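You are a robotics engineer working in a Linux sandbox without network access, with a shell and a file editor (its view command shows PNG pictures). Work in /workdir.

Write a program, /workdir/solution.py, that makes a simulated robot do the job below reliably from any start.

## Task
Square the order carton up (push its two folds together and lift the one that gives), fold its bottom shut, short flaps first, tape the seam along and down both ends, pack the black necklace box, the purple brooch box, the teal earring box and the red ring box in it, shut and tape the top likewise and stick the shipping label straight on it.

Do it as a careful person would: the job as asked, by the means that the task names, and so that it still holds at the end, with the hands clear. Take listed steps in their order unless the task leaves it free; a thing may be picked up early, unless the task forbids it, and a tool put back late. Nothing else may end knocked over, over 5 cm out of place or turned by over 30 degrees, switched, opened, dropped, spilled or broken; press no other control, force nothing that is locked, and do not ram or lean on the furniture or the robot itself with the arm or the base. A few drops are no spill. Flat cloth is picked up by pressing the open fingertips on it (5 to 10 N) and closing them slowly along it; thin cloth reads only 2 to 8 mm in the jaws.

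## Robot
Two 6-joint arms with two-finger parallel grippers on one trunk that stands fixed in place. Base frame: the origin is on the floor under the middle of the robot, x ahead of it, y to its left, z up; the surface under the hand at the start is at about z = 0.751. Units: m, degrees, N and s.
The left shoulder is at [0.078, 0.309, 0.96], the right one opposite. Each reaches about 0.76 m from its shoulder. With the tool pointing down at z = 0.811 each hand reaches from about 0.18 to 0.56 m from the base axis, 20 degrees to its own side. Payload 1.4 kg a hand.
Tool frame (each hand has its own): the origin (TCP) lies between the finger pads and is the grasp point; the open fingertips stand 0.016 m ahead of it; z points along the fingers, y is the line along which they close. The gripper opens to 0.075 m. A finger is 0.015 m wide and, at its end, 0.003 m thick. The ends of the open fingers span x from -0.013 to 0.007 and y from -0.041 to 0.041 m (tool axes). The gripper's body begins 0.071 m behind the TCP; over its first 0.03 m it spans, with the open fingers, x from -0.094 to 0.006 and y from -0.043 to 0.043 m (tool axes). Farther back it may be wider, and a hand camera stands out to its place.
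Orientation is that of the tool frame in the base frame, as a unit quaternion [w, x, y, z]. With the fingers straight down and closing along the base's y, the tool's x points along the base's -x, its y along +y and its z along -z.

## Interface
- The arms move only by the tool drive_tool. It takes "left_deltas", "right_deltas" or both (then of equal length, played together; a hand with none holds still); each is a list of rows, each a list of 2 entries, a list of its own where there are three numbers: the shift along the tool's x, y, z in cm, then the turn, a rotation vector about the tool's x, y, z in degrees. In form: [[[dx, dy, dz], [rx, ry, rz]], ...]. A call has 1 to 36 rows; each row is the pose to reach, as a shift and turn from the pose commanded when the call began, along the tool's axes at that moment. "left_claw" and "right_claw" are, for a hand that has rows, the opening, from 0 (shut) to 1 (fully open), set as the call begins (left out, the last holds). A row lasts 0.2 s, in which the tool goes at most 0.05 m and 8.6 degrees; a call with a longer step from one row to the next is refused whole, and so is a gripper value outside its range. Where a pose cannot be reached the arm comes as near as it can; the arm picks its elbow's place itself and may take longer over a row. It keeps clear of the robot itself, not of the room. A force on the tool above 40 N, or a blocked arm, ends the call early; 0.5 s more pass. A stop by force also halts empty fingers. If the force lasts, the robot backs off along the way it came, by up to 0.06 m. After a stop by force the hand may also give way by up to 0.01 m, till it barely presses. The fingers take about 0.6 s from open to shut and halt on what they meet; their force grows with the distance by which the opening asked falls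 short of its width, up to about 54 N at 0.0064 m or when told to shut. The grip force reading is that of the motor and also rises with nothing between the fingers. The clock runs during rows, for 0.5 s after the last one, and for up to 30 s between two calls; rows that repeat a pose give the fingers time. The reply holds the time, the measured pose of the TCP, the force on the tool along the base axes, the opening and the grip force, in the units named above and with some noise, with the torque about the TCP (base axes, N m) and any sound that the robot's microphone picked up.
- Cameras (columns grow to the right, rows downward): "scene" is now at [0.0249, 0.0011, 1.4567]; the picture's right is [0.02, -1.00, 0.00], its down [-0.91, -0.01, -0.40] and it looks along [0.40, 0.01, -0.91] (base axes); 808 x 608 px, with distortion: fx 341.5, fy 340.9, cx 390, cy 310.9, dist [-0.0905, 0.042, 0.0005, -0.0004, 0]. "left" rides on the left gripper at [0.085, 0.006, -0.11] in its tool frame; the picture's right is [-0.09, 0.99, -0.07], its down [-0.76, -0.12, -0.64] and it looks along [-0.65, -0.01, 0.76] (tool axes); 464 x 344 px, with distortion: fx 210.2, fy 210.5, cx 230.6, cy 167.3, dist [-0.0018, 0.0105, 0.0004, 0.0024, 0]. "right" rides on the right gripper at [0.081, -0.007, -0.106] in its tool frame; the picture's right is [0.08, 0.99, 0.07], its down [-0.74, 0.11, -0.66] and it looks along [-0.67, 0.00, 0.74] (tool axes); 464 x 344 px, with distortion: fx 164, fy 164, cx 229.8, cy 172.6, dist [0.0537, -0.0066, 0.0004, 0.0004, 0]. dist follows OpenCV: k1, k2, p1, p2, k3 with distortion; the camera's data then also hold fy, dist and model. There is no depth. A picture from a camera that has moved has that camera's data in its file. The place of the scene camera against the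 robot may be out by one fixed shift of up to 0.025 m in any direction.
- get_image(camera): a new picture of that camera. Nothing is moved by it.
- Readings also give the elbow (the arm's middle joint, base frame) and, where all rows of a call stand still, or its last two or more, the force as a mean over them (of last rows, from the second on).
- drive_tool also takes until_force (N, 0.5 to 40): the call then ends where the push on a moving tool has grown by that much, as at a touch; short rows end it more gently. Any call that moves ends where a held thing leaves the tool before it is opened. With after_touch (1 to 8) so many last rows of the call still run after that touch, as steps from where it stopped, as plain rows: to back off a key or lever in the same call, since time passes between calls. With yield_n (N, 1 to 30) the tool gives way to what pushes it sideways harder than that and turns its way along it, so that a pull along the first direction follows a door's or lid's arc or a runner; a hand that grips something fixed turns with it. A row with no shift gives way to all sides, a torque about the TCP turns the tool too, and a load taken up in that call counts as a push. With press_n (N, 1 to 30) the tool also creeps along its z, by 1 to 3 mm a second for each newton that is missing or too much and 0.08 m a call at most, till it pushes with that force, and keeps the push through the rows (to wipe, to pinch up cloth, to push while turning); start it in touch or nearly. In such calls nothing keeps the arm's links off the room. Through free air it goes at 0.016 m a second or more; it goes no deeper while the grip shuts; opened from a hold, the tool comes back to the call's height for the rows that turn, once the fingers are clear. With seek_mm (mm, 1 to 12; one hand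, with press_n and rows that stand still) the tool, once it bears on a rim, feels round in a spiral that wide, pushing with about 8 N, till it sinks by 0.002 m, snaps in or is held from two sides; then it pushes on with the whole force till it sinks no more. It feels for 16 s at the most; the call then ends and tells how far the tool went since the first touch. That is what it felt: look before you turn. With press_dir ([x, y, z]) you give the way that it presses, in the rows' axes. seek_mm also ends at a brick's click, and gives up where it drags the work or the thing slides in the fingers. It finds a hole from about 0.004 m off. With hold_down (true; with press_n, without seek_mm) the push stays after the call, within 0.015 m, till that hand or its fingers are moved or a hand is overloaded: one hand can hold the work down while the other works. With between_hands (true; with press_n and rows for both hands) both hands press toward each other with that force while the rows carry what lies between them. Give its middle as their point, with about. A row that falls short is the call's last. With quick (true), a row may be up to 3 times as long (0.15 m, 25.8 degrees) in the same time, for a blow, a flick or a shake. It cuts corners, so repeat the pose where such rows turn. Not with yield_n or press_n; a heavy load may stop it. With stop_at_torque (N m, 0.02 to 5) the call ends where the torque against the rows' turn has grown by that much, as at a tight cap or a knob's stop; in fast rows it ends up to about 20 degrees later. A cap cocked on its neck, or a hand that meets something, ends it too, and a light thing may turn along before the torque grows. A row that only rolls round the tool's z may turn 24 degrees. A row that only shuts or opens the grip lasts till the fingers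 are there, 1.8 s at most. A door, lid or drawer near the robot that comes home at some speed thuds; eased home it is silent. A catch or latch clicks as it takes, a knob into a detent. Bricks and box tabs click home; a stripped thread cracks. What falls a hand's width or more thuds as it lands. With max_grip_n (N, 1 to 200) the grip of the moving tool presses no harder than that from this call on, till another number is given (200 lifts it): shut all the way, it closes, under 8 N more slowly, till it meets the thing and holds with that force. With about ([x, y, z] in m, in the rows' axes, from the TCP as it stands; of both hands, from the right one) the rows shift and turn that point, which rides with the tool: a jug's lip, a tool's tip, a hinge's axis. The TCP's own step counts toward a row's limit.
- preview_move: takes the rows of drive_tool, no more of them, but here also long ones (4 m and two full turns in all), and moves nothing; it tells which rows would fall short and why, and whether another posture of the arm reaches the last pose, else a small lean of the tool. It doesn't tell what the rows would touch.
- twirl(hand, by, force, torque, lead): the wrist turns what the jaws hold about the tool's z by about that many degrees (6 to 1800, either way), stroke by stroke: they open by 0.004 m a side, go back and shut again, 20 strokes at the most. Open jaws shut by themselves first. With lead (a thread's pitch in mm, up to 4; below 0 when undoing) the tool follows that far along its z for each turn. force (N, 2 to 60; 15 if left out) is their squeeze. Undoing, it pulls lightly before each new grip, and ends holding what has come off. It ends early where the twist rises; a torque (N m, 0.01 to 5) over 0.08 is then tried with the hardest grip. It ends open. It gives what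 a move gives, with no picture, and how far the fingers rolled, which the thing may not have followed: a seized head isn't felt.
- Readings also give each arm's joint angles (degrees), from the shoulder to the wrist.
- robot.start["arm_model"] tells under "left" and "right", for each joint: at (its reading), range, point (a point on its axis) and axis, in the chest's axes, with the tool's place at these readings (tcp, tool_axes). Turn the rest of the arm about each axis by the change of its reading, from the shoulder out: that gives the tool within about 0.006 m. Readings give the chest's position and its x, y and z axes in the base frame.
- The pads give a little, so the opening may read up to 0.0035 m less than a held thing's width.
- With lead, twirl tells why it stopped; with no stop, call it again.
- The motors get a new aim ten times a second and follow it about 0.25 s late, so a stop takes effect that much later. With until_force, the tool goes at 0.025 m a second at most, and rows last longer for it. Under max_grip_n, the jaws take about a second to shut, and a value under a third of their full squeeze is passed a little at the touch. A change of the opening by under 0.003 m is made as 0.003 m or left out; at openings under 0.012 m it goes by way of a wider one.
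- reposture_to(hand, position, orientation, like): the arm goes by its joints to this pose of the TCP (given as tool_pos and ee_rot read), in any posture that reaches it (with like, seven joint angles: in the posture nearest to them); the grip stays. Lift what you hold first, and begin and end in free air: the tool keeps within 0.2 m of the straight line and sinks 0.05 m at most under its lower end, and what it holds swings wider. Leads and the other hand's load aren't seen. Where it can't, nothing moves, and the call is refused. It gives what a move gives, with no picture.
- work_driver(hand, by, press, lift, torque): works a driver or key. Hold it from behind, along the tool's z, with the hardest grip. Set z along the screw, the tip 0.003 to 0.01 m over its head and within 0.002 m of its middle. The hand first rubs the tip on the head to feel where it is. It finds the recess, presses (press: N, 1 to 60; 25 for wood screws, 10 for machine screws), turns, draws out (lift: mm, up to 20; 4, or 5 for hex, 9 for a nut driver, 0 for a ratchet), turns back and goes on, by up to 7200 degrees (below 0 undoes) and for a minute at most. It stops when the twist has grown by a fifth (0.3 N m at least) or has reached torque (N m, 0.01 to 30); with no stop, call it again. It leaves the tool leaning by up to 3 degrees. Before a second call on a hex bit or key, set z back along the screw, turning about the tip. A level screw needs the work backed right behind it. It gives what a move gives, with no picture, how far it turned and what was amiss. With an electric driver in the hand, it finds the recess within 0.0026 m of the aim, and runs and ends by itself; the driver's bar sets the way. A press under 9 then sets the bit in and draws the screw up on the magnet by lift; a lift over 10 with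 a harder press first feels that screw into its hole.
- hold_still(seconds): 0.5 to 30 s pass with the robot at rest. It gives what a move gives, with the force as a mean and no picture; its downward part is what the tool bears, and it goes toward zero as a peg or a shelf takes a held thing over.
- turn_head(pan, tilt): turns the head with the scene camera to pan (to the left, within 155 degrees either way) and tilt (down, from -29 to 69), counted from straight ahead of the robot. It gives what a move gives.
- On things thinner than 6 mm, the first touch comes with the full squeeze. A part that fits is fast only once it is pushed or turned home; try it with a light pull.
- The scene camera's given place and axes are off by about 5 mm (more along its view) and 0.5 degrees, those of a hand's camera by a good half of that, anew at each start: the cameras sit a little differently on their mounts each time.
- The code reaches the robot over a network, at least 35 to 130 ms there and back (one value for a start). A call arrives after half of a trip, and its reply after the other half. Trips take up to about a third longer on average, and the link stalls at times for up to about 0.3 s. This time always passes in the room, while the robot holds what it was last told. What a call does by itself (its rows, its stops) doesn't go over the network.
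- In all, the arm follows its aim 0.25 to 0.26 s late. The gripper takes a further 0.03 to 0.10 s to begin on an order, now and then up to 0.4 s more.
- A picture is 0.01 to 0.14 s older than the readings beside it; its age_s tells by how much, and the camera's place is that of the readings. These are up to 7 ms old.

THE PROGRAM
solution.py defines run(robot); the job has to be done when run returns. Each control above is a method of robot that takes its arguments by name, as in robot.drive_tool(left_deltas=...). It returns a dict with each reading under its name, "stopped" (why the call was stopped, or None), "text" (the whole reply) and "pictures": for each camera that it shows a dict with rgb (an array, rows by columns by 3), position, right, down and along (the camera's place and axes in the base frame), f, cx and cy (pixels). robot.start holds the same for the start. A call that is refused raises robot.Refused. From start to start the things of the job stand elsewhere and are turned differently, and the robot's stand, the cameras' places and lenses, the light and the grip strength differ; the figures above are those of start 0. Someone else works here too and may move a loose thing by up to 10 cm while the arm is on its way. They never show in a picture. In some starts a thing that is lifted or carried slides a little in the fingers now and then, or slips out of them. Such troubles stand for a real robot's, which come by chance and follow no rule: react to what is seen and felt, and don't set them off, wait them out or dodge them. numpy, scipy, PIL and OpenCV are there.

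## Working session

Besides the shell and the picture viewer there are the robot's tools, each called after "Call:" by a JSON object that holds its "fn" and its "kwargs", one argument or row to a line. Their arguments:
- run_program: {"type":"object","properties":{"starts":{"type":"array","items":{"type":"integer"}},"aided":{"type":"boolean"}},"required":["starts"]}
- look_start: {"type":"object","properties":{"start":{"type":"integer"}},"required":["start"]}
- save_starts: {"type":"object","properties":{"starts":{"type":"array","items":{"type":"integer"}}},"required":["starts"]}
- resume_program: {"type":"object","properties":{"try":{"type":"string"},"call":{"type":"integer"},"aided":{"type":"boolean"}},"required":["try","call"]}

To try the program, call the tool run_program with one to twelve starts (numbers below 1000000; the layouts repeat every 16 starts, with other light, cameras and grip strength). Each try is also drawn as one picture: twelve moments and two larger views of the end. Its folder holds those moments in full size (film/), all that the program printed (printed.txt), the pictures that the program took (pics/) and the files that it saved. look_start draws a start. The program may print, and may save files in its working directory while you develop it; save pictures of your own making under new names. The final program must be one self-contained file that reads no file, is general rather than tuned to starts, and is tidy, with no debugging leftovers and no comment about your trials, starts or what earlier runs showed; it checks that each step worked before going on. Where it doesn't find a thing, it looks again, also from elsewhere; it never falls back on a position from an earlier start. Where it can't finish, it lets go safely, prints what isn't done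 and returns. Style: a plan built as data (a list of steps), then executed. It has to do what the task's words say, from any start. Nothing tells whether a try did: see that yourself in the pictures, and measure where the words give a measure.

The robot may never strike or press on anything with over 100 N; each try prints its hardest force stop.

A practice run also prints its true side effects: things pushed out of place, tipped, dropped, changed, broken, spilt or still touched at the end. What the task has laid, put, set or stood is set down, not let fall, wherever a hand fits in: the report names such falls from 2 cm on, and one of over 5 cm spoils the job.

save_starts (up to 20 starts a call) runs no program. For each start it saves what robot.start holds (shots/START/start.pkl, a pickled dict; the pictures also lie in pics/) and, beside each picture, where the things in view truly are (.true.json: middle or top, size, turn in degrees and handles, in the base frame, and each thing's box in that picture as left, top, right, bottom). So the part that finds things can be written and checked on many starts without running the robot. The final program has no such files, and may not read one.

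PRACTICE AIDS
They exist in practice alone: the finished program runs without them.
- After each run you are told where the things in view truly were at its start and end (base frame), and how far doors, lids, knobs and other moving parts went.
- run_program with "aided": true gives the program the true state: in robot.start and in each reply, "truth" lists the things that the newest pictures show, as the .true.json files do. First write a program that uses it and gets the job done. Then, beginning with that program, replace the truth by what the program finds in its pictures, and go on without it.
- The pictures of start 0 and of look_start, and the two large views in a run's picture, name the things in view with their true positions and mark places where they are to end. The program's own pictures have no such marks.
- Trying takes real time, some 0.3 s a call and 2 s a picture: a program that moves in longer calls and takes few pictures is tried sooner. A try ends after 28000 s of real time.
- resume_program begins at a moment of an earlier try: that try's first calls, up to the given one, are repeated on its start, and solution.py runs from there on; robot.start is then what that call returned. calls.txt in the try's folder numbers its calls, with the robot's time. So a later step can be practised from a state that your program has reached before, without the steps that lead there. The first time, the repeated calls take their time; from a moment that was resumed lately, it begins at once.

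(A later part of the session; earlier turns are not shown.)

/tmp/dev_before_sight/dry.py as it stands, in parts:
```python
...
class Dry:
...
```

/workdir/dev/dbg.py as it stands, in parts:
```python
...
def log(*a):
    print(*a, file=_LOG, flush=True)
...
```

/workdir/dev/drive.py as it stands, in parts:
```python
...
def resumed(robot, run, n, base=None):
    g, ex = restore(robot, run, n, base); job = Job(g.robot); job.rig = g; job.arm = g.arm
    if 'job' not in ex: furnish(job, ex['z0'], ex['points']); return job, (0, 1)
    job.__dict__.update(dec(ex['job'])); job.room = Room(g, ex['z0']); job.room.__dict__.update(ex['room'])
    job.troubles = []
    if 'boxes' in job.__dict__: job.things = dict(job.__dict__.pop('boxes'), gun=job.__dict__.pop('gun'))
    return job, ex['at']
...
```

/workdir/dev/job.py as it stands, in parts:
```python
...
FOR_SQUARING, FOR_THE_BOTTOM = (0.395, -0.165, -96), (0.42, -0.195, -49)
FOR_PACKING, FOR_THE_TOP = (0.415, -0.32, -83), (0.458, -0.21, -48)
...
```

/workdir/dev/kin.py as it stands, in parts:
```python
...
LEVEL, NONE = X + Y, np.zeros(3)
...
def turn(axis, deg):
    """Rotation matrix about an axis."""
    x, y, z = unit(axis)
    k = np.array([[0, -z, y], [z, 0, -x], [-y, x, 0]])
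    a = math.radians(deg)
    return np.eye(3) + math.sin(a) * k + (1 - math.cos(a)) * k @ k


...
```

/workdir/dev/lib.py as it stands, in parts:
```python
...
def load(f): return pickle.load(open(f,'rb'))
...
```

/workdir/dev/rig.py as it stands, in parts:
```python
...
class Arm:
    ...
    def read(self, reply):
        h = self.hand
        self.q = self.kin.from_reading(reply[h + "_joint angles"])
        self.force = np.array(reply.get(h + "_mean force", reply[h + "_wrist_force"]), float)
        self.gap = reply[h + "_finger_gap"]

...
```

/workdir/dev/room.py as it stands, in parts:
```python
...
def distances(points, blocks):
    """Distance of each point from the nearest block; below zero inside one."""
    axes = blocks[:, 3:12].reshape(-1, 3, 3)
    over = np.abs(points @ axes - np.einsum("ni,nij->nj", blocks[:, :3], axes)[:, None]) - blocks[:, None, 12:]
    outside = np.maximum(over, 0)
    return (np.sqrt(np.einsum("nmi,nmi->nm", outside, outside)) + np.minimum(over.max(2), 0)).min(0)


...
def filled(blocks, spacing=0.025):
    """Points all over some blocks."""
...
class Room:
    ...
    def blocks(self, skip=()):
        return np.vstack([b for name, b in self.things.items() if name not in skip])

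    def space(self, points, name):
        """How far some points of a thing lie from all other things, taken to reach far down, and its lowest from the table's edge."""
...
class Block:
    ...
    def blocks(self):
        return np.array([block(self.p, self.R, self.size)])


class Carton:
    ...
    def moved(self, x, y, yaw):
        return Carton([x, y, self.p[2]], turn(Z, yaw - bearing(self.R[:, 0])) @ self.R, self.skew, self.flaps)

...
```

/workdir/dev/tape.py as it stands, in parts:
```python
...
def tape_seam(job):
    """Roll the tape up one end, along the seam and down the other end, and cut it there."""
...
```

```bash
cd /workdir && sed -n 1,100p dev/rig.py
```

```text
class Trouble(Exception):
    """A step cannot go on."""


def check(fine, otherwise):
    if not fine:
        raise Trouble(otherwise)


def blend(a, b, s):
    return a[0] + s * (b[0] - a[0]), from_rotvec(s * rotvec(b[1] @ a[1].T)) @ a[1]


def apart(a, b):
    return np.linalg.norm(a[0] - b[0]), math.degrees(math.acos(min(1, (np.sum(a[1] * b[1]) - 1) / 2)))


class Arm:
    """One arm: its readings, what they mean in the room, and what to command to get somewhere.

    The joints have zero errors, sag and play (so the tool is not where it is read), and they
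    stick (so the reading trails the command). Both are taken out here.
    """

    USUAL = np.array([0.0, 10, 95, 75, 0, 0])
    SAG = np.array([0.0, 0.045, 0.04, 0.5, 0.45, 0.0])
    PLAY = np.array([0.14, 0.03, 0.03, 0.03, 0.05, 0.05])
    STICK = np.array([0.24, 0.2, 0.21, 0.33, 0.36, 0.42])
    STICK_PER_NM = np.array([0.03, 0.066, 0.07, 0.15, 0.25, 0.2])
    GIVE = np.degrees(1 / np.array([80.0, 80, 80, 10, 10, 10]))
    WRIST_TORQUE = 3.6

    def __init__(self, hand, start):
        self.hand = hand
        self.kin = Kinematics(hand)
        self.zero, self.shift = np.zeros(6), np.zeros(3)
        self.stick = np.ones(6)
        self.way = np.zeros(6)
        self.push, self.at = np.zeros(3), TIP
        self.weight, self.weight_at = 0.0, TIP
        self.read(start)
        model = start.get("arm_model")
        self.want = self.kin.from_reading(model[hand]["at"]) if model else self.q
        self.sent = self.kin.pose(self.want)
        self.claw = self.gap / FULL_GAP

    def read(self, reply):
        h = self.hand
        self.q = self.kin.from_reading(reply[h + "_joint angles"])
        self.force = np.array(reply.get(h + "_mean force", reply[h + "_wrist_force"]), float)
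        self.gap = reply[h + "_finger_gap"]

    def set_errors(self, zero, shift):
        """The joints' zero errors, and by how much the tool is misplaced in the usual posture."""
        self.zero = zero
        self.shift = shift + self.kin.pose(self.USUAL)[0] - self.kin.pose(self.USUAL + zero)[0]

    def true_pose(self, q, way):
        p, R = self.kin.pose(q + self.zero + self.SAG * self.kin.weight(q) - self.PLAY * way)
        return p + self.shift, R

    @property
    def pose(self):
        """Where the tool is."""
        return self.true_pose(self.bent, self.way)

    @property
    def bent(self):
        return self.q - self.SAG * self.strain(self.q, self.push)

    def strain(self, q, push):
        """Joint torques that bear the load and make the point `at` of the tool exert a force."""
        return self.levers(q, self.at) @ push + self.levers(q, self.weight_at)[:, 2] * self.weight

    def levers(self, q, point):
        p, R = self.kin.pose(q + self.zero)
        return self.kin.jacobian(q + self.zero, p + R @ point)[:3].T

    @property
    def felt(self):
        """The force that the point `at` exerts, judged by how far the joints give."""
        lag = self.lag(self.q)
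        torque = (self.kin.joints(*self.sent) - self.q - 0.7 * self.way * lag) / self.GIVE - self.strain(self.q, np.zeros(3))
        trust = self.GIVE / lag
        return np.linalg.lstsq(self.levers(self.q, self.at) * trust[:, None], torque * trust, rcond=None)[0]

    @property
    def aim(self):
        """Where the tool was told to be."""
        return self.true_pose(self.want, 0)

    def joints(self, pose):
        """The reading at which the tool truly has this pose."""
        q = self.kin.joints(pose[0] - self.shift, pose[1])
        if q[2] < self.kin.BEND:
            raise Trouble(f"the {self.hand} arm is too short for a move")
        return q - self.zero - self.SAG * self.kin.weight(q)
```

```bash
cd /workdir && cat dev/sight_carton.py; grep -n "def folded" -A4 dev/room.py; ./lq 88/55 "2 5" 70 170 | tail -32
```

```text
def find_flat_carton(view, level):
    """A rectangle of card, turned the way that its slots show."""
    def score(patch):
        inner = rims(patch, FLAT, -0.015, -0.005)
        edges = np.sqrt(np.minimum(size_of((rims(patch, FLAT, 0.005, 0.015) - inner)[:, 1:]), 0.6))
        return (edges - size_of(inner[:, 1:] - CARD_TINT[:, None, None]) - size_of(inner - inner.mean(0))).mean(0)

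    _, p, R = scan(view, WORK - 0.2 * Y + (level + 0.008) * Z, 0.4, range(0, 180, 3), score, 0.2, 0.005)[0]
    fits = [fit_edges(view, Carton(p - 0.002 * Z, np.c_[u, Z, cross(u, Z)], 2).shifted, [0.005, 0.005, 2] + [0.1] * 5) for u in (R[:, 0], -R[:, 0])]
    return best(fits)


def tints(view, flat):
    """The colours of the card and of the table round it."""
    rings = view.project(flat.p + circle(np.array([0.09, 0.24]), 0))
    return np.median(sample(view.planes, rings)[..., 1:], 0) + [[0.04, 0.06], [0, 0]]


def taped(view, carton, colours):
    """How much of the middle line of the carton's top has the tape's colour."""
    top = carton.lid + FLAP * Z * (carton.flaps[0].max() < 15)
    seam = top + np.array(list(product(np.linspace(-0.095, 0.095, 13), (-0.012, 0.012), [0]))) @ carton.R.T
    return np.mean(sample(view.planes, view.project(seam))[:, 2] > colours[0, 1] + 0.2) * (carton.R[2, 2] > 0.9)


def find_carton(view, guess, colours):
    """Fit a guess to the card's patch in the picture, then to its edges, and try the bent flaps at all angles."""
    card, table = (np.linalg.norm((view.planes[::2, ::2, 1:] - tint) @ TINT_MEASURE, axis=2) for tint in colours)
    likely, marks = np.clip(np.minimum(2.2 - card, table - card), -0.6, 1), edge_marks(guess.blocks(), 0.005)
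    loose = (guess.flaps[0] > 15) & np.tile([True, guess.flaps[0, ::2].min() < 45], 2)
    skew = 6.0 if guess.flaps.max() < 45 else 0.5

    def fitting(carton):
        surprise = np.minimum(np.abs(carton.flaps - guess.flaps), 30).sum() / 4
        return np.sum(agreement(view, carton.blocks(), marks) - 0.5) + covered(view, likely, carton.blocks()) / 20 - surprise

    carton = guess
    for spread in np.outer([1, 0.25], [0.03, 0.03, 8, skew]):
        x, _ = tune(lambda x: (likely.size - covered(view, likely, carton.shifted(np.pad(x, (0, 4))).blocks())) / 40, np.zeros(4), spread, 7, 20)
        carton = carton.shifted(np.pad(x, (0, 4)))
    _, carton = fit_edges(view, carton.shifted, [0.01, 0.01, 4, skew] + [0.2] * 4, (6, 5, 4, 3))
    if taped(view, carton, colours) > 0.25:
        return fit_edges(view, carton.folded(90, 90, 90, 90).shifted, [0.005, 0.005, 2, 2] + [0.2] * 4, (3, 2, 2)) if loose.any() else (0, carton)
    for side in np.flatnonzero(loose):
        carton = max((carton.folded(*np.where(np.arange(4) == side, angle, carton.flaps[0])) for angle in range(0, 103, 3)), key=fitting)
    return fit_edges(view, carton.shifted, [0.005, 0.005, 2, 2, *np.where(carton.flaps[0] < 15, 0.7, 0.2)], (3, 2, 2))
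277:    def folded(self, *angles):
278-        return Carton(self.p, self.R, self.skew, [angles, self.flaps[1]])
279-
280-    def sheared(self, skew):
281-        """With the walls at another angle, side 0 staying where it is."""
#163 l[449 -128 937] e[2 -1 6] f[0 0 0] ftf=1.7
#164 l[449 -128 932] e[2 -2 1] f[0 1 -8] ftf=1.8
 held [-2.4 -0.2 -2.2] [-0. 0.286 -0. ] 0.027 mm 0.99
#166 r[300 -33 1075] e[1 -4 0] f[-1 1 -5] g21.8 heard: rip, rip, rip gun[0.325,-0.068,1.063] y-53
 roller s 91 c -4 z 15 tilt 40 F [ 0.9 -0. -5.5]
#167 l[447 -128 933] e[0 -1 2] f[-2 2 -21] gun[0.324,-0.068,1.063] y-53
 held [-2.4 -0.2 -2.2] [0. 0.363 0. ] 0.032 mm 0.93
#169 r[296 -26 1074] e[0 -1 1] f[-1 0 -1] g21.8 C[0.359,-0.241,0.874] y-53 ftf=1.7 gun[0.321,-0.059,1.063] y-52 t91
 roller s 98 c -1 z 15 tilt 40 F [ 0.7 -0.2 -1.1]
#170 r[273 7 1066] e[-1 3 0] f[-2 0 0] g21.8 gun[0.299,-0.026,1.056] y-51 t92
 roller s 131 c 4 z 13 tilt 37 F [ 0.6 -1.5 0.2]
#171 r[269 11 1034] e[-2 2 -3] f[0 0 0] g21.8 gun[0.295,-0.024,1.026] y-52
 roller s 129 c 0 z -12 tilt 33 F [ 0.1 -0.1 0.5]
#172 r[272 7 1035] e[-2 2 0] f[4 -5 -1] g21.8 heard: rip gun[0.296,-0.028,1.027] y-52 t91
 roller s 124 c 2 z -10 tilt 33 F [-6.2 0.6 -1.3]
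#173 r[272 7 1001] e[-1 1 0] f[3 -4 -1] g21.8 heard: rip C[0.359,-0.242,0.874] y-53 gun[0.296,-0.028,0.992] y-52 t91
 roller s 123 c 1 z -44 tilt 33 F [-5.2 -0.4 -0.7]
#174 r[288 -14 1024] e[0 0 0] f[3 -4 -1] g21.8 gun[0.312,-0.048,1.007] y-52 t91
 roller s 123 c 1 z -44 tilt 44 F [-5.3 -0.3 -0.9]
#175 r[297 -25 1034] e[1 0 2] f[2 -4 0] g21.8 heard: snap ftf=1.6 gun[0.319,-0.057,1.014] y-52 t92
 roller s 123 c 2 z -43 tilt 49 F [-4.6 -0.9 -0.2]
#176 r[277 -1 1035] e[-2 2 -2] f[1 0 -1] g21.8 ftf=1.7 gun[0.301,-0.033,1.015] y-52 t91
 roller s 154 c -1 z -42 tilt 49 F [-0.9 1. -0.5]
#177 l[447 -127 931] e[0 0 0] f[0 0 -2] gun[0.302,-0.033,1.015] y-52 t91
TROUBLE tape_seam the left arm is too short for a move [2383, 1300] job.move({"left": [raised(backed(left.aim, 0.005), 0.02), raised(backed(left.aim, 0.04), 0
>> 2 - let_go
#180 r[278 -2 1035] e[-2 1 -2] f[1 0 0] g21.8 ftf=1.6
#181 r[278 -2 1085] e[-2 1 -2] f[0 -1 0] g21.8 gun[0.301,-0.034,1.064] y-52 t91
#182 l[447 -127 931] e[0 0 0] f[0 0 -2]
#183 l[447 -127 931] e[0 -1 1] f[-1 0 -2] g15.0
#184 l[444 -126 978] e[-3 1 -3] f[-1 2 -1] g15.0
 held [-2.3 -0.6 -2.3] [0. 0.409 0. ] 0.026 mm 0.94
```

```bash
cd /workdir && ./lq 88/63 "2 4" 60 170 | cut -c1-150; grep CHECKPOINT runs/088_start61/log.txt | sed -n 7,10p
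```

```text
>> 2 4 take_gun
#136 r[516 -431 826] e[-2 0 -1] f[1 0 -1] g59.8
 SEE tape gun r 0.99 [574 -373] y29 A ERR [-5 -3 -3] 1.0
#138 r[516 -431 776] e[-2 0 0] f[0 0 0] g59.8
#139 r[517 -431 776] e[-1 0 -1] f[-1 0 0] g21.8 gun[0.543,-0.388,0.77] y41 t0
#140 r[517 -431 776] e[-1 0 -1] f[-1 0 0] g35.8
#141 r[516 -431 761] e[-1 0 4] f[0 0 0] g35.8 gun[0.543,-0.387,0.772] y42 t2
#142 r[517 -431 761] e[0 -1 5] f[0 0 0] g22.0 gun[0.545,-0.387,0.772] y41 t2
#143 r[520 -431 804] e[2 0 2] f[0 0 0] g22.0 gun[0.547,-0.387,0.815] y41 t3
>> 2 5 tape_seam
 held [ 1.4 -0.4 5.3] [ 0. -1.52 0. ] 0.027 mm 0.99
#145 r[454 -584 816] e[-2 1 -2] f[0 0 1] g21.8 gun[0.459,-0.536,0.816] y66 t18 ktf=3.0
#146 r[452 -471 978] e[2 -1 0] f[0 0 1] g21.8 gun[0.466,-0.488,0.936] y-25 t92
#147 r[531 -317 1044] e[-1 3 -4] f[0 -1 0] g21.8 gun[0.544,-0.332,1.005] y-21 t93
#148 l[378 -155 921] e[0 -1 1] f[0 1 -20] g40.0 gun[0.544,-0.333,1.005] y-21 t93
 held [ 1.3 0.3 -0.3] [-0. 0.676 -0. ] 0.029 mm 1.00
#150 r[521 -314 1043] e[-2 0 -4] f[0 0 0] g21.8 gun[0.533,-0.332,1.004] y-50
 roller s -137 c -3 z -46 tilt 85 F [-0. -0. 0.1]
#151 r[509 -299 1046] e[-1 1 -2] f[0 0 0] g21.8 gun[0.521,-0.317,1.006] y-49
 roller s -117 c -2 z -43 tilt 86 F [-0.2 0.3 -0. ]
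#152 r[509 -298 1045] e[-1 1 -2] f[-1 2 0] g21.8 gun[0.521,-0.317,1.005] y-50
 roller s -117 c -2 z -44 tilt 86 F [2.2 0.2 0.1]
#153 r[509 -299 1044] e[-1 1 -1] f[-3 4 0] g21.8 gun[0.521,-0.317,1.004] y-49
 roller s -117 c -1 z -45 tilt 86 F [ 4.8 0.2 -0.3]
#154 r[510 -299 1054] e[-1 0 -2] f[-3 4 1] g21.8 heard: rip gun[0.52,-0.318,1.013] y-52
 roller s -117 c -2 z -35 tilt 86 F [4.8 0. 0.8]
#155 r[509 -299 1078] e[-1 0 -3] f[-3 3 1] g21.8 heard: rip, rip gun[0.52,-0.318,1.038] y-52
 roller s -117 c -2 z -11 tilt 86 F [ 4.6 -0.2 1. ]
PIC 156r ktf=2.9
 held [ 1.3 0.6 -0.4] [0. 0.778 0. ] 0.029 mm 1.00
#157 r[508 -299 1082] e[-2 0 -2] f[0 1 1] g21.8 gun[0.519,-0.318,1.043] y-53
 roller s -117 c -4 z -7 tilt 86 F [0.4 0.4 0.6]
#158 r[512 -299 1105] e[0 1 2] f[0 0 0] g21.8 gun[0.523,-0.318,1.067] y-44 t91
 roller s -122 c 1 z 16 tilt 85 F [-0. 0. 0.5]
#159 r[499 -285 1107] e[1 0 4] f[0 0 -1] g21.8 gun[0.511,-0.304,1.068] y-42 t91
 roller s -105 c 2 z 17 tilt 84 F [ 0.5 0.1 -0.7]
#160 r[499 -293 1095] e[3 -11 -5] f[0 2 -4] g21.8 heard: rip gun[0.51,-0.314,1.055] y-62 t89
 roller s -115 c -9 z 5 tilt 83 F [ 1.7 0.9 -3.8]
#161 r[446 -237 1087] e[18 -36 -14] f[-5 5 1] g21.8 C[0.333,-0.213,0.862] y-53 gun[0.46,-0.268,1.053] y-66 t86 ktf=2.3
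 roller s -76 c -24 z 1 tilt 71 F [ 7.6 -0.6 1.5]
TROUBLE tape_seam no tape runs off the gun [2369, 2346] lay(TO_THE_MIDDLE)
>> 2 - let_go
#164 r[435 -205 1108] e[7 -5 7] f[-2 0 0] g21.8 heard: rip C[0.334,-0.213,0.862] y-53 gun[0.451,-0.227,1.072] y-42 t92 ktf=2.5
#165 r[429 -202 1148] e[1 -2 -3] f[-1 0 0] g21.8 gun[0.442,-0.224,1.109] y-51
#166 l[377 -157 921] e[-1 -3 1] f[-1 1 0] g40.0 gun[0.441,-0.224,1.109] y-52 ktf=2.4
#167 l[378 -156 921] e[0 -2 1] f[-1 1 0] g55.1
#168 l[378 -156 970] e[0 -2 1] f[0 1 1] g55.1 C[0.333,-0.213,0.862] y-53 ktf=2.0
 held [ 1.2 0.8 -0.4] [-0. 0.717 0. ] 0.030 mm 0.99
#170 r[533 -444 824] e[0 0 -2] f[0 0 1] g21.8 heard: snap gun[0.559,-0.4,0.83] y42 t1
#171 r[535 -445 764] e[1 -1 4] f[1 0 -1] g21.8 gun[0.562,-0.4,0.772] y42 t2
#172 r[535 -445 764] e[2 -1 8] f[1 0 -2] g21.8
#173 r[536 -445 764] e[2 -1 9] f[1 0 -1] g44.8 gun[0.562,-0.398,0.771] y46 t1
#174 r[534 -443 828] e[1 1 2] f[0 0 0] g44.8 gun[0.562,-0.398,0.77] y46 t0
#175 l[323 427 1016] e[0 1 -1] f[0 0 1] g55.1 rw=88
#176 r[258 -505 1021] e[-2 -1 2] f[0 0 -1] g44.8
CHECKPOINT fold_short_flaps 4.7 s 114
CHECKPOINT place_carton 4.6 s 124
CHECKPOINT right_gun 0.0 s 124
CHECKPOINT fold_short_flaps 0.0 s 151
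```

```bash
cd /workdir && cat > /tmp/rl.py <<'EOF'
import glob,re,sys
for d in sorted(sum((glob.glob('/workdir/runs/%s_*'%r) for r in sys.argv[1:]),[])):
    try: L=open(d+'/log.txt').read().split('>> ')
    except: continue
    for s in L:
        if 'tape_seam' not in s.split('\n')[0]: continue
        r=re.findall(r'roller s (\S+) c (\S+) z (\S+) tilt \S+ F \[(.*?)\]',s)
        if r: print(d[-11:].replace('_start','/'),s[0],' '.join('%s,%s,%s'%r[k][:3] for k in (5,8,9,10,11,13,15,16) if k<len(r)), ' F', ' '.join(r[k][3].split()[j] for k,j in ((4,0),(5,0),(9,2),(10,2),(11,2),(15,0),(16,0)) if k<len(r)))
EOF
python3 /tmp/rl.py 080 088
```

```text
080/54 2 -119,-3,-13 -97,2,15 -98,3,16 -15,5,16 93,-3,14 130,3,11 122,2,-9 122,-0,-46  F 4.9 4.8 -6.4 -5.3 -4.2 -5.9 -4.6
080/54 8 -118,1,-9 -96,0,14 -97,1,14 -16,3,16 95,0,14 130,2,11 122,0,-11 121,-1,-44  F 4.9 4.7 -6.5 -5.8 -4.3 -5.9 -4.9
080/57 2 -118,-2,-10 -96,1,15 -97,2,17 -17,6,16 90,-3,15 131,3,12 123,4,-8 123,2,-44  F 5.1 4.6 -6.4 -4.8 -4.4 -5.3 -4.4
080/57 8 -118,1,-8 -97,-1,14 -96,1,15 -18,4,16 93,-2,16 131,3,11 124,3,-12 123,2,-42  F 4.8 4.6 -5.6 -5.1 -4.6 -6.2 -4.6
088/53 2 -120,-2,-14 -96,1,14 -97,2,14 -14,5,15 94,-1,14 130,3,12 122,2,-11 121,0,-45  F 5.1 4.9 -5.7 -5.3 -4.9 -5.2 -4.2
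088/53 8 -121,1,-8 -95,1,13 -96,2,13 -15,4,14 94,-2,13 129,2,12 121,-2,-11 121,-2,-46  F 5.1 4.7 -5.9 -4.3 -4.1 -6.3 -4.6
088/55 2 -118,-2,-11 -98,1,16 -98,3,17 -14,6,17 91,-4,15 131,4,13 124,2,-10 123,1,-44  F 4.9 4.7 -6.2 -5.7 -5.5 -6.2 -5.2
088/55 8 -119,1,-10 -95,2,14 -96,3,16 -15,4,17 95,-2,15 130,2,10 124,1,-12 123,-1,-44  F 4.8 4.9 -6.3 -6. -6.2 -6.3 -5.6
088/56 2 -118,-3,-12 -104,2,17 -101,4,18 -18,7,19 93,-2,17 130,3,13 124,1,-12 124,0,-47  F 4.8 4.8 -6.3 -5.9 -6. -6.5 -5.1
088/56 8 -119,1,-10 -97,1,16 -98,3,16 -16,5,17 94,0,17 129,2,11 124,-0,-12 123,-1,-47  F 4.9 4.7 -6.3 -5.2 -5. -7.5 -5.1
088/58 2 -120,-1,-8 -95,0,14 -94,1,13 -12,3,14 96,-2,14 131,1,12 122,-1,-11 122,-2,-47  F 5. 4.7 -5.3 -5.1 -6.4 -6.2 -5.6
088/58 8 -120,0,-9 -93,0,13 -93,2,14 -14,3,15 96,-2,13 129,2,12 121,-4,-11 122,-4,-46  F 5.3 4.9 -5.2 -4.9 -5. -7.9 -6.5
088/62 2 -118,-2,-12 -98,1,14 -99,3,15 -14,5,16 94,-3,14 130,2,10 123,1,-11 122,3,-34  F 5. 4.6 -6.2 -5.9 -5.5 -6.5 -6.8
088/62 8 -118,0,-11 -98,2,15 -98,4,15 -16,5,15 94,1,14 129,3,11 122,0,-13 122,-0,-45  F 5.1 4.7 -6.3 -4.9 -3.9 -5.8 -4.
088/63 2 -117,-2,-11 -105,2,17 -115,-9,5 -76,-24,1  F 4.8 4.6 -3.8 1.5
088/63 2 -116,-2,-12 -100,4,18 -101,6,19 -18,8,20 88,-3,18 130,3,12 125,2,-10 124,0,-46  F 5.7 5.4 -7.1 -6.1 -6.9 -7. -6.4
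088/63 8 -117,0,-9 -102,2,17 -102,4,17 -18,6,18 92,-0,17 130,4,13 124,-1,-12 124,-1,-45  F 4.9 4.6 -6.2 -5.7 -5. -8. -6.2
088/75 2 -120,-3,-14 -95,1,14 -95,1,15 -15,4,16 90,-4,13 133,4,8 122,3,-6 121,3,-28  F 5.1 4.9 -6.2 -5.3 -3.2 -5.4 -6.8
088/75 8 -120,1,-10 -97,0,15 -95,1,14 -14,1,15 93,-4,14 131,1,13 122,-2,-8 121,-1,-43  F 4.9 4.8 -6.3 -6.4 -4.5 -7.4 -5.1
```

```bash
cd /workdir && ./lq 88/75 "2 5" 70 170 | grep -A22 "roller s 90" | sed 's/ gun\[.*//' ; python3 - <<'EOF'
import pickle, numpy as np
np.set_printoptions(precision=1,suppress=True)
f=open('/workdir/runs/088_start75/calls.pkl','rb')
while True:
    try: c=pickle.load(f)
    except EOFError: break
    if 190<=c['n']<=200 and 'right_deltas' in c['call']: a=c['arms']['right']; print(c['n'],a['want'],a['q']-a['want'])
EOF
grep -n "LOW\b.*=\|HIGH.*=" dev/kin.py
```

```text
 roller s 90 c -4 z 13 tilt 40 F [ 2.9 -1.8 -3.2]
#191 l[468 -202 924] e[-3 -1 -4] f[-1 3 -21] C[0.368,-0.302,0.874] y-60
 held [ 1.1 1.3 -9.1] [0. 3.281 0. ] 0.029 mm 0.97
#193 r[326 -78 1074] e[1 -1 0] f[-2 1 0] g21.9
 roller s 98 c -0 z 13 tilt 40 F [ 2.1 -1.5 0.5]
#194 r[306 -42 1064] e[0 4 -3] f[-1 0 1] g21.9
 roller s 133 c 4 z 8 tilt 37 F [ 0.8 -1.2 1.1]
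#195 r[304 -38 1040] e[0 2 2] f[0 0 0] g21.9
 roller s 130 c 3 z -9 tilt 34 F [ 0.1 -0.2 0.3]
#196 r[307 -42 1039] e[1 2 4] f[2 -5 -1] g21.9 the left forearm leant on something, up to 4 N / heard: rip
 roller s 122 c 3 z -6 tilt 33 F [-5.4 -0.5 -1.5]
#197 r[308 -49 1022] e[3 -6 21] f[3 -6 -4] g21.9 the left forearm leant on something, up to 6 N / heard: rip
 roller s 121 c 3 z -28 tilt 35 F [-6.8 -0.6 -4.2]
#198 r[319 -67 1026] e[1 0 1] f[2 -4 0] g21.9 the left forearm leant on something, up to 5 N C[0.369,-0.301,0.874] y-60
 roller s 121 c 1 z -43 tilt 44 F [-4.6 -0.5 -0.1]
#199 r[325 -78 1035] e[0 -1 1] f[2 -4 -1] g21.9 heard: snap
 roller s 121 c 1 z -43 tilt 49 F [-4.8 -0.5 -0.7]
#200 r[310 -52 1035] e[-1 2 -3] f[-1 0 1] g21.9
 roller s 153 c -0 z -44 tilt 49 F [ 0.3 -0.8 1.1]
#201 l[470 -200 926] e[0 1 -2] f[0 0 -2] C[0.368,-0.301,0.874] y-60 ktf=2.1
TROUBLE tape_seam the left arm is too short for a move [2383, 1300] job.move({"left": [raised(backed(left.aim, 0.005), 0.02), raised(backed(left.aim, 0.04), 0
>> 2 - let_go
#204 r[310 -52 1035] e[-1 1 -3] f[-1 0 1] g21.9
190 [ 61.3 -16.8 125.7  11.4 -49.4 -26.3] [-0.3  0.2  0.1  0.5 -0.2 -1.4]
193 [ 62.6 -15.7 125.6  11.  -50.9 -26.4] [-0.1  0.2 -0.1 -0.3 -0.2 -1.2]
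194 [ 69.6  -9.1 123.1  10.1 -59.  -26.1] [ 0.2  0.1  0.2 -1.   0.9  0.7]
195 [ 71.1  -5.6 128.    1.7 -61.6 -28.3] [ 0.1 -0.2 -0.3 -0.2  0.3  0.6]
196 [ 70.4  -6.2 129.3   0.4 -60.9 -29.1] [-0.1 -0.  -0.3 -0.7 -0.7 -0.9]
197 [ 70.5  -2.7 134.4  -8.2 -61.1 -28.9] [-0.  -1.5 -0.5 -2.4 -4.4  0.5]
198 [ 64.  -12.3 132.9   2.2 -50.9 -21.8] [-0.2  0.  -0.2  0.1 -0.7 -0.2]
199 [ 60.3 -16.  132.1   5.9 -45.5 -19.3] [-0.  -0.1  0.3 -0.7 -1.2 -0.4]
200 [ 65.3 -12.3 127.7   9.6 -49.7 -15.4] [ 0.1  0.   0.1 -0.2  0.5  0.4]
70:    LOW = np.array([-148.0, -88, 2, -88, -88, -118])
71:    HIGH = np.array([148.0, 118, 175, 88, 88, 118])
```

```bash
cd /workdir && cat dev/sol.py | cut -c1-200; sed -n '/^class Room/,/^class Block/p' dev/room.py | head -150
```

```text
# offline: load solution.py and the dry robot into this namespace
exec(open('/workdir/dev/dry.py').read().split("r = Dry(")[0].replace("S = runpy.run_path('/workdir/solution.py'); globals().update({k: v for k, v in S.items() if not k.startswith('__')})", "exec(compi
exec('import glob\ndef draw' + open('/workdir/dev/lib.py').read().split('def draw')[1])
def dryjob(n): TRUTH.clear(); FRESH.clear(); return resumed(Dry(n), SV(n), 42)[0]
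def teleport(job):
    def go(hand, goal, claw=None):
        a = job.arm[hand]; a.want = a.q = a.joints(goal) if isinstance(goal, tuple) else np.array(goal, float); a.sent = job.rig.robot._r.pose[hand] = a.kin.pose(a.q)
        if claw is not None: job.rig.grip({hand: claw})
    job.room.go = go
def dataset(cam='slr'):
    for d in load('/tmp/ds.pkl'):
        if d['name'][-1] in cam:
            c = object.__new__(Carton); c.__dict__.update(d['carton']); d['carton'] = c; d['id'] = '%d/%d %s' % (*d['run'], d['name']); TRUTH.update(d['truth']); yield d
def fakejob(d, v=None):
    v = v or loadview(d['run'], d['name']); job = object.__new__(Job); job.rig = object.__new__(Rig); job.arm = job.rig.arm = v.arms
    job.rig.look = lambda camera: v; job.room = Room(job.rig, d['z0']); job.things = {}; job.carton = None; job.view = v
    return job
def plates(blocks):
    A = blocks[:, 3:12].reshape(-1, 3, 3); s = np.array([[-1, -1, 0], [1, -1, 0], [1, 1, 0], [-1, 1, 0]])
    return blocks[:, None, :3] + np.einsum('nij,nkj->nki', A, s * blocks[:, None, 12:])
def overlay(v, things, size=260, pad=12):
    px = []
    for t in things:
        B = t.blocks(); P = on_blocks(B, *edge_marks(B, 0.004)[:2]); q = v.project(P); px.append(q[~hidden(v.p, P, B) & v.shows(q)])
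    lo, hi = px[0].min(0) - pad, px[0].max(0) + pad; sc = size / max(hi - lo); o = (lo + hi) / 2 - size / sc / 2
    im = cv2.warpAffine(v.rgb, np.array([[sc, 0, -sc * o[0]], [0, sc, -sc * o[1]]]), (size, size), flags=cv2.INTER_CUBIC)
    for q, col in zip(px, ((0, 255, 0), (0, 120, 255))):
        for p in (q - o) * sc: cv2.circle(im, (int(p[0] + .5), int(p[1] + .5)), 1, col, -1)
    return im
def tag(im, s): cv2.putText(im, s, (3, 12), 0, 0.42, (0, 0, 0), 3); cv2.putText(im, s, (3, 12), 0, 0.42, (255, 255, 0)); return im
class Room:
    """What stands around, and moves that keep clear of it."""

    def __init__(self, rig, level):
        self.rig, self.level = rig, level
        self.things = {"table": [block([0.9, 0, level - 0.1], np.eye(3), [1.6, 3, 0.2])],
                       "robot": [block([0.035, 0, 0.85], np.eye(3), [0.25, 0.87, 0.106]),
                                 block([-0.04, 0, 1.2], np.eye(3), [0.08, 0.08, 0.62]),
                                 block([0.02, 0, 1.46], np.eye(3), [0.14, 0.16, 0.12])]}
        self.load, self.carried = {h: np.zeros((0, 3)) for h in HANDS}, {}

    def blocks(self, skip=()):
        return np.vstack([b for name, b in self.things.items() if name not in skip])

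    def space(self, points, name):
        """How far some points of a thing lie from all other things, taken to reach far down, and its lowest from the table's edge."""
        blocks, (back,) = self.blocks([name, "table"]), self.things["back"]
        blocks[:, [2, 14]] += [-0.1, 0.1]
        normal = back[3:12:3]
        before = ((back[:3] - points * LEVEL - self.level * Z) @ normal - back[12]) / np.hypot(*normal[:2])
        edge = np.where(points[..., 2] < self.level + 0.015, TABLE_DEPTH + 0.025 - before, 1)
        return np.minimum(distances(points.reshape(-1, 3), blocks).reshape(edge.shape), edge)

    def carry(self, hand, name):
        """From now on a thing rides with a hand."""
        p, R = self.rig.arm[hand].pose
        self.load[hand], self.carried[hand] = (filled(self.things.pop(name)) - p) @ R, name

    def drop(self, hand):
        self.load[hand], self.rig.arm[hand].weight = np.zeros((0, 3)), 0.0
        self.carried.pop(hand, None)

    def balls(self, hand, q, gap=None):
        arm = self.rig.arm[hand]
        p, R = pose = arm.true_pose(q, 0)
        load = self.load[hand] @ R.T + p
        return np.vstack([link_balls(arm.kin, q + arm.zero) + np.r_[arm.shift, 0], np.c_[load, np.zeros(len(load))],
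                          hand_balls(pose, arm.gap if gap is None else gap)])

    def clearance(self, hand, q, gap, blocks):
        """An arm's balls and their distance from some blocks. The robot judges the way to its own body by its readings."""
        balls = self.balls(hand, q, gap)
        clear = (distances(balls[:, :3], blocks) - balls[:, 3]).min()
        if clear < 0.04:
            read = hand_balls(self.rig.arm[hand].kin.pose(q), gap)
            clear = min(clear, (distances(read[:, :3], np.array(self.things["robot"])) - read[:, 3]).min())
        return balls, clear

    @staticmethod
    def between(a, b):
        """Clearance between two arms, beyond what the robot itself insists on."""
        a, b = (s[(s[:, 3] > 0) | (np.arange(len(s)) % 3 == 0)] for s in (a, b))
        ra, rb = (s[:, 3] + 0.03 * (s[:, 3] >= 0.04) for s in (a, b))
        return (cdist(a[:, :3], b[:, :3]) - ra[:, None] - rb).min() - 0.012

    def other(self, hand):
        hand = HANDS[1 - HANDS.index(hand)]
        return self.balls(hand, self.rig.arm[hand].want)

    def squeeze(self, poses, gap, blocks, want=0.02, snug=None):
        """How awkward some hands' poses are: 0 with room and reach to spare, about 4 with none.

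        The whole arm should keep `want` from the blocks; `snug` ones may be near the fingertips.
        """
        cost, shapes = 0.0, []
        for hand, pose in poses.items():
            arm = self.rig.arm[hand]
            spare = arm.margin(pose)
            cost += 4 * max(0, 1 - spare / 12) ** 2
            if spare <= 0:
                cost += 8
                continue
            balls, clear = self.clearance(hand, arm.joints(pose), gap[hand] if isinstance(gap, dict) else gap, blocks)
            shapes.append(balls)
            cost += 4 * max(0, 1 - clear / want) ** 2
            if snug is not None:
                behind = np.clip(np.abs((balls[:, :3] - pose[0]) @ pose[1][:, 2] - TIP[2]) / 4 - 0.007, -0.005, 0.012)
                cost += 4 * max(0, (behind + balls[:, 3] - distances(balls[:, :3], snug)).max() / 0.012) ** 2
        if len(shapes) == 2:
            cost += 4 * max(0, 1 - self.between(*shapes) / 0.025) ** 2
        return cost

    def route(self, hand, goal, gap, want=0.03):
        """Joint angles to pass on a clear way to the goal; where no wide way is found, on a narrow one."""
        arm, blocks, other = self.rig.arm[hand], self.blocks(), self.other(hand)

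        def clearance(q):
            balls, clear = self.clearance(hand, q, gap, blocks)
            return min(clear, self.between(balls, other))

        def length(a, b):
            return np.linalg.norm((a - b) * [0.008, 0.008, 0.007, 0.0045, 0.0035, 0.0025])

        ends = [(q, clearance(q) - 0.003) for q in (arm.want, goal)]

        def clear(a, b):
            n = 2 + int(length(a, b) / 0.025)
            for s in sorted(np.arange(1, n + 1), key=lambda i: -(i & -i) - n * (i == n)):
                q = a + (b - a) * s / n
                if clearance(q) < min(want, *(c + 3 * want * length(q, e) for e, c in ends)):
                    return False
            return True

        if clear(arm.want, goal):
            return [goal]
        dice = np.random.default_rng(0)
        trees = [[arm.want]], [[goal]]
        for tree in trees:
            p, R = arm.true_pose(tree[0][0], 0)
            for up in (0.03, 0.07, 0.12):
                if arm.margin((p + up * Z, R)) > 1 and clear(tree[-1][-1], arm.joints((p + up * Z, R))):
                    tree.append(tree[-1] + [arm.joints((p + up * Z, R))])
        found = [a + b[::-1] for a, b in product(*trees) if clear(a[-1], b[-1])]
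        for k in range(0 if found else 600):
            q = arm.want + dice.random() * (goal - arm.want) + [0, -8, -4, 0, 0, 0]
            q = np.clip(q + dice.standard_normal(6) * min(12 + k / 8, 35), arm.kin.LOW + 10, arm.kin.HIGH - 10)
            links = []
            for tree in trees:
                near = min(tree, key=lambda chain: length(chain[-1], q) + 0.05 * len(chain))
                for stop in (q, near[-1] + (q - near[-1]) * min(0.5, 0.08 / length(q, near[-1]))):
                    if stop[2] > 20 and clear(near[-1], stop):
                        tree.append(near + [stop])
                        links += [tree[-1]] if stop is q else []
                        break
            if len(links) == 2:
                found.append(links[0] + links[1][-2::-1])
                if len(found) == 5:
                    break
        if not found:
            check(want > 0.01, f"the {hand} arm finds no clear way")
            return self.route(hand, goal, gap, 0.005)
        return min(found, key=lambda chain: sum(map(length, chain, chain[1:])))[1:]

    def go(self, hand, goal, claw=None):
        """Through free air to a pose or to joint angles."""
        arm = self.rig.arm[hand]
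        goal = arm.joints(goal) if isinstance(goal, tuple) else np.array(goal, float)
        gap = max(arm.gap, FULL_GAP * (claw or 0))
        for _ in range(2):
            step = 0.035 if len(self.load[hand]) else 0.05
            if not self.rig.swing({hand: self.route(hand, goal, gap)}, {} if claw is None else {hand: claw}, step):
                return
        raise Trouble(f"the {hand} arm was stopped on its way")


# ---------------------------------------------------------------- the things of the job

LENGTH, WIDTH, DEPTH, FLAP, CARD = 0.21, 0.145, 0.095, 0.073, 0.003
LABEL, FEEDER = (0.114, 0.076, 0.0), (0.118, 0.12, 0.075)
BOXES = {"black necklace box": (0.125, 0.042, 0.028), "purple brooch box": (0.085, 0.054, 0.032),
```

```bash
cd /tmp && cat > /tmp/t1.py <<'EOF'
exec(open('/workdir/dev/sol.py').read())
import re
for st in (53,75,61,62,55):
    txt=open('/workdir/runs/088_start%d/log.txt'%st).read()
    for usual,n in zip((FOR_THE_BOTTOM,FOR_THE_TOP),(int(re.findall(r'CHECKPOINT fold_short_flaps \S+ s (\d+)',txt)[0]), int((re.findall(r'CHECKPOINT pack_box \S+ s (\d+)',txt) or [0])[-1]))):
        if not n: continue
        job,_=resumed(Dry(st%16),(88,st),n); c=job.carton; sh=job.arm['right'].kin.base*LEVEL; out=[]
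        for swing in (-12,-8,-4,0,4,8):
            t=c.moved(*(sh+turn(Z,swing)@(usual-sh)+swing*Z)); shell=filled(t.blocks(),0.04); sp=job.room.space(shell,'carton'); p=shell[sp.argmin()]
            def d(nm):
                b=np.array(job.room.things[nm]); b[:,[2,14]]+=[-0.1,0.1]; return distances(p[None],b)[0]
            nm=min((k for k in job.room.things if k not in('table','carton')),key=d)
            out.append('%d:%.0f %s'%(swing,1000*sp.min(),nm[:5] if abs(d(nm)-sp.min())<1e-4 else 'edge'))
        print(st,n,' '.join(out))
    print(re.findall(r'tune tape_seam.*',txt))
EOF
python3 /tmp/t1.py; grep -n "TABLE_DEPTH" /workdir/dev/*.py | head -3; grep -h "leant" /workdir/runs/08[08]*/log.txt | sed 's/.*\(the [a-z]* [a-z]* leant.* N\).*/\1/' | sort | uniq -c
```

```text
53 130 -12:53 edge -8:45 edge -4:35 edge 0:24 edge 4:12 edge 8:-1 edge
53 375 -12:90 edge -8:83 edge -4:75 edge 0:65 edge 4:54 edge 8:42 edge
[]
75 126 -12:12 edge -8:3 edge -4:-6 edge 0:-18 edge 4:-30 edge 8:-43 edge
75 406 -12:14 gun -8:38 gun -4:34 edge 0:24 edge 4:13 edge 8:1 edge
['tune tape_seam [33 86 0.031 4] 5.2 0:lm7']
61 114 -12:41 edge -8:36 edge -4:31 edge 0:24 edge 4:16 edge 8:7 edge
[]
62 102 -12:22 edge -8:13 edge -4:3 edge 0:-8 edge 4:-21 edge 8:-34 edge
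62 340 -12:59 edge -8:52 edge -4:43 edge 0:33 edge 4:21 edge 8:9 edge
['tune tape_seam [33 87 0.031 5] 3.1 0:lm6']
55 102 -12:94 gun -8:101 edge -4:94 edge 0:87 edge 4:71 teal  8:62 teal 
55 336 -12:60 gun -8:81 gun -4:100 gun 0:122 gun 4:118 edge 8:110 edge
[]
/workdir/dev/room.py:5:TABLE_DEPTH = 0.478
/workdir/dev/room.py:104:        edge = np.where(points[..., 2] < self.level + 0.015, TABLE_DEPTH + 0.025 - before, 1)
      2 the left forearm leant on something, up to 4 N
      2 the left forearm leant on something, up to 5 N
      1 the left forearm leant on something, up to 6 N
      7 the right forearm leant on something, up to 4 N
     13 the right forearm leant on something, up to 5 N
      1 the right forearm leant on something, up to 6 N
```

```bash
cd /workdir && for f in runs/08[08]*/log.txt; do awk -v f=$f '/^>>/{s=$0} /leant/{match($0,/the [a-z]* [a-z]* leant on something, up to [0-9]* N/); print substr(f,6,11), s, $1, $3,$4,$5, substr($0,RSTART+4,5), substr($0,RSTART+RLENGTH-4,4)}' $f; done; grep -n "def link_balls" -A16 dev/room.py; grep -n "def margin" -A12 dev/kin.py
```

```text
080_start54 >> 4 2 pack_box #242 r[457 -277 795] right  4 N
080_start54 >> 4 2 pack_box #244 r[446 -279 797] right  5 N
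080_start54 >> 6 2 pack_box #299 r[414 -355 802] right  5 N
080_start54 >> 6 2 pack_box #300 r[430 -352 818] right  5 N
080_start57 >> 4 2 pack_box #250 r[424 -192 784] right  5 N
080_start57 >> 6 2 pack_box #315 r[419 -270 791] right  5 N
088_start55 >> 4 2 pack_box #240 r[458 -290 793] right  5 N
088_start55 >> 4 2 pack_box #243 r[442 -294 793] right  6 N
088_start55 >> 6 2 pack_box #308 r[410 -369 799] right  5 N
088_start55 >> 6 2 pack_box #309 r[426 -367 814] right  5 N
088_start56 >> 4 2 pack_box #276 r[444 -228 795] right  4 N
088_start56 >> 6 2 pack_box #331 r[417 -308 800] right  5 N
088_start56 >> 6 2 pack_box #332 r[431 -302 814] right  4 N
088_start58 >> 4 2 pack_box #258 r[444 -291 797] right  4 N
088_start58 >> 4 2 pack_box #259 r[438 -293 797] right  5 N
088_start62 >> 2 5 tape_seam #173 r[315 -49 1020] left   5 N
088_start62 >> 2 5 tape_seam #174 r[325 -68 1028] left   4 N
088_start62 >> 4 2 pack_box #247 r[440 -305 796] right  4 N
088_start62 >> 6 2 pack_box #312 r[411 -377 801] right  4 N
088_start63 >> 4 2 pack_box #322 r[443 -200 781] right  5 N
088_start63 >> 4 2 pack_box #323 r[435 -202 780] right  4 N
088_start63 >> 6 2 pack_box #378 r[419 -280 787] right  5 N
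088_start63 >> 6 2 pack_box #379 r[430 -274 801] right  5 N
088_start75 >> 2 5 tape_seam #196 r[307 -42 1039] left   4 N
088_start75 >> 2 5 tape_seam #197 r[308 -49 1022] left   6 N
088_start75 >> 2 5 tape_seam #198 r[319 -67 1026] left   5 N
47:def link_balls(kin, q):
48-    """Upper arm, forearm and wrist as balls."""
49-    shoulder, elbow, pitch, wrist, _, _ = kin.links(q)
50-    across = turn(Z, q[0])[:, 1]
51-    corner = elbow + 0.06 * turn(across, kin.BEND - 90) @ unit(pitch - elbow)
52-    motor = wrist + 0.063 * cross(wrist - pitch, across) / kin.WRIST
53-    return np.vstack([np.linspace(np.r_[a, ra], np.r_[b, rb], n) for a, ra, b, rb, n in (
54-        ((shoulder + elbow) / 2, 0.04, elbow, 0.05, 4), (corner, 0.045, pitch, 0.04, 8), (pitch, 0.042, motor, 0.032, 3),
55-        (wrist, 0.032, motor, 0.032, 3), (motor, 0.032, motor + (pitch - wrist) * 0.6, 0.036, 2))])
56-
57-
58-def filled(blocks, spacing=0.025):
59-    """Points all over some blocks."""
60-    points = []
61-    for b in blocks:
62-        grid = np.meshgrid(*(np.linspace(-h, h, math.ceil(2 * h / spacing) + 1) if h > 0.002 else [0] for h in b[12:]))
63-        points.append(b[:3] + np.reshape(grid, (3, -1)).T @ b[3:12].reshape(3, 3).T)
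115:    def margin(self, p, R, zero=0.0):
116-        """Degrees that the tightest joint has to spare; below zero the pose is out of reach."""
117-        q = self.joints(p, R)
118-        return float(min((q - zero - self.LOW).min(), (self.HIGH - q + zero).min(), (q[2] - self.BEND) / 2 - 4))
119-
120-    def axes(self, q):
121-        """A point on each joint's axis, and its direction."""
122-        shoulder, elbow, pitch, wrist, _, R = self.links(q)
123-        across = turn(Z, q[0])[:, 1]
124-        return (np.array([self.base, shoulder, elbow, pitch, wrist, wrist]),
125-                np.array([Z, across, across, across, cross(wrist - pitch, across) / self.WRIST, R[:, 2]]))
126-
127-    def jacobian(self, q, point):
```

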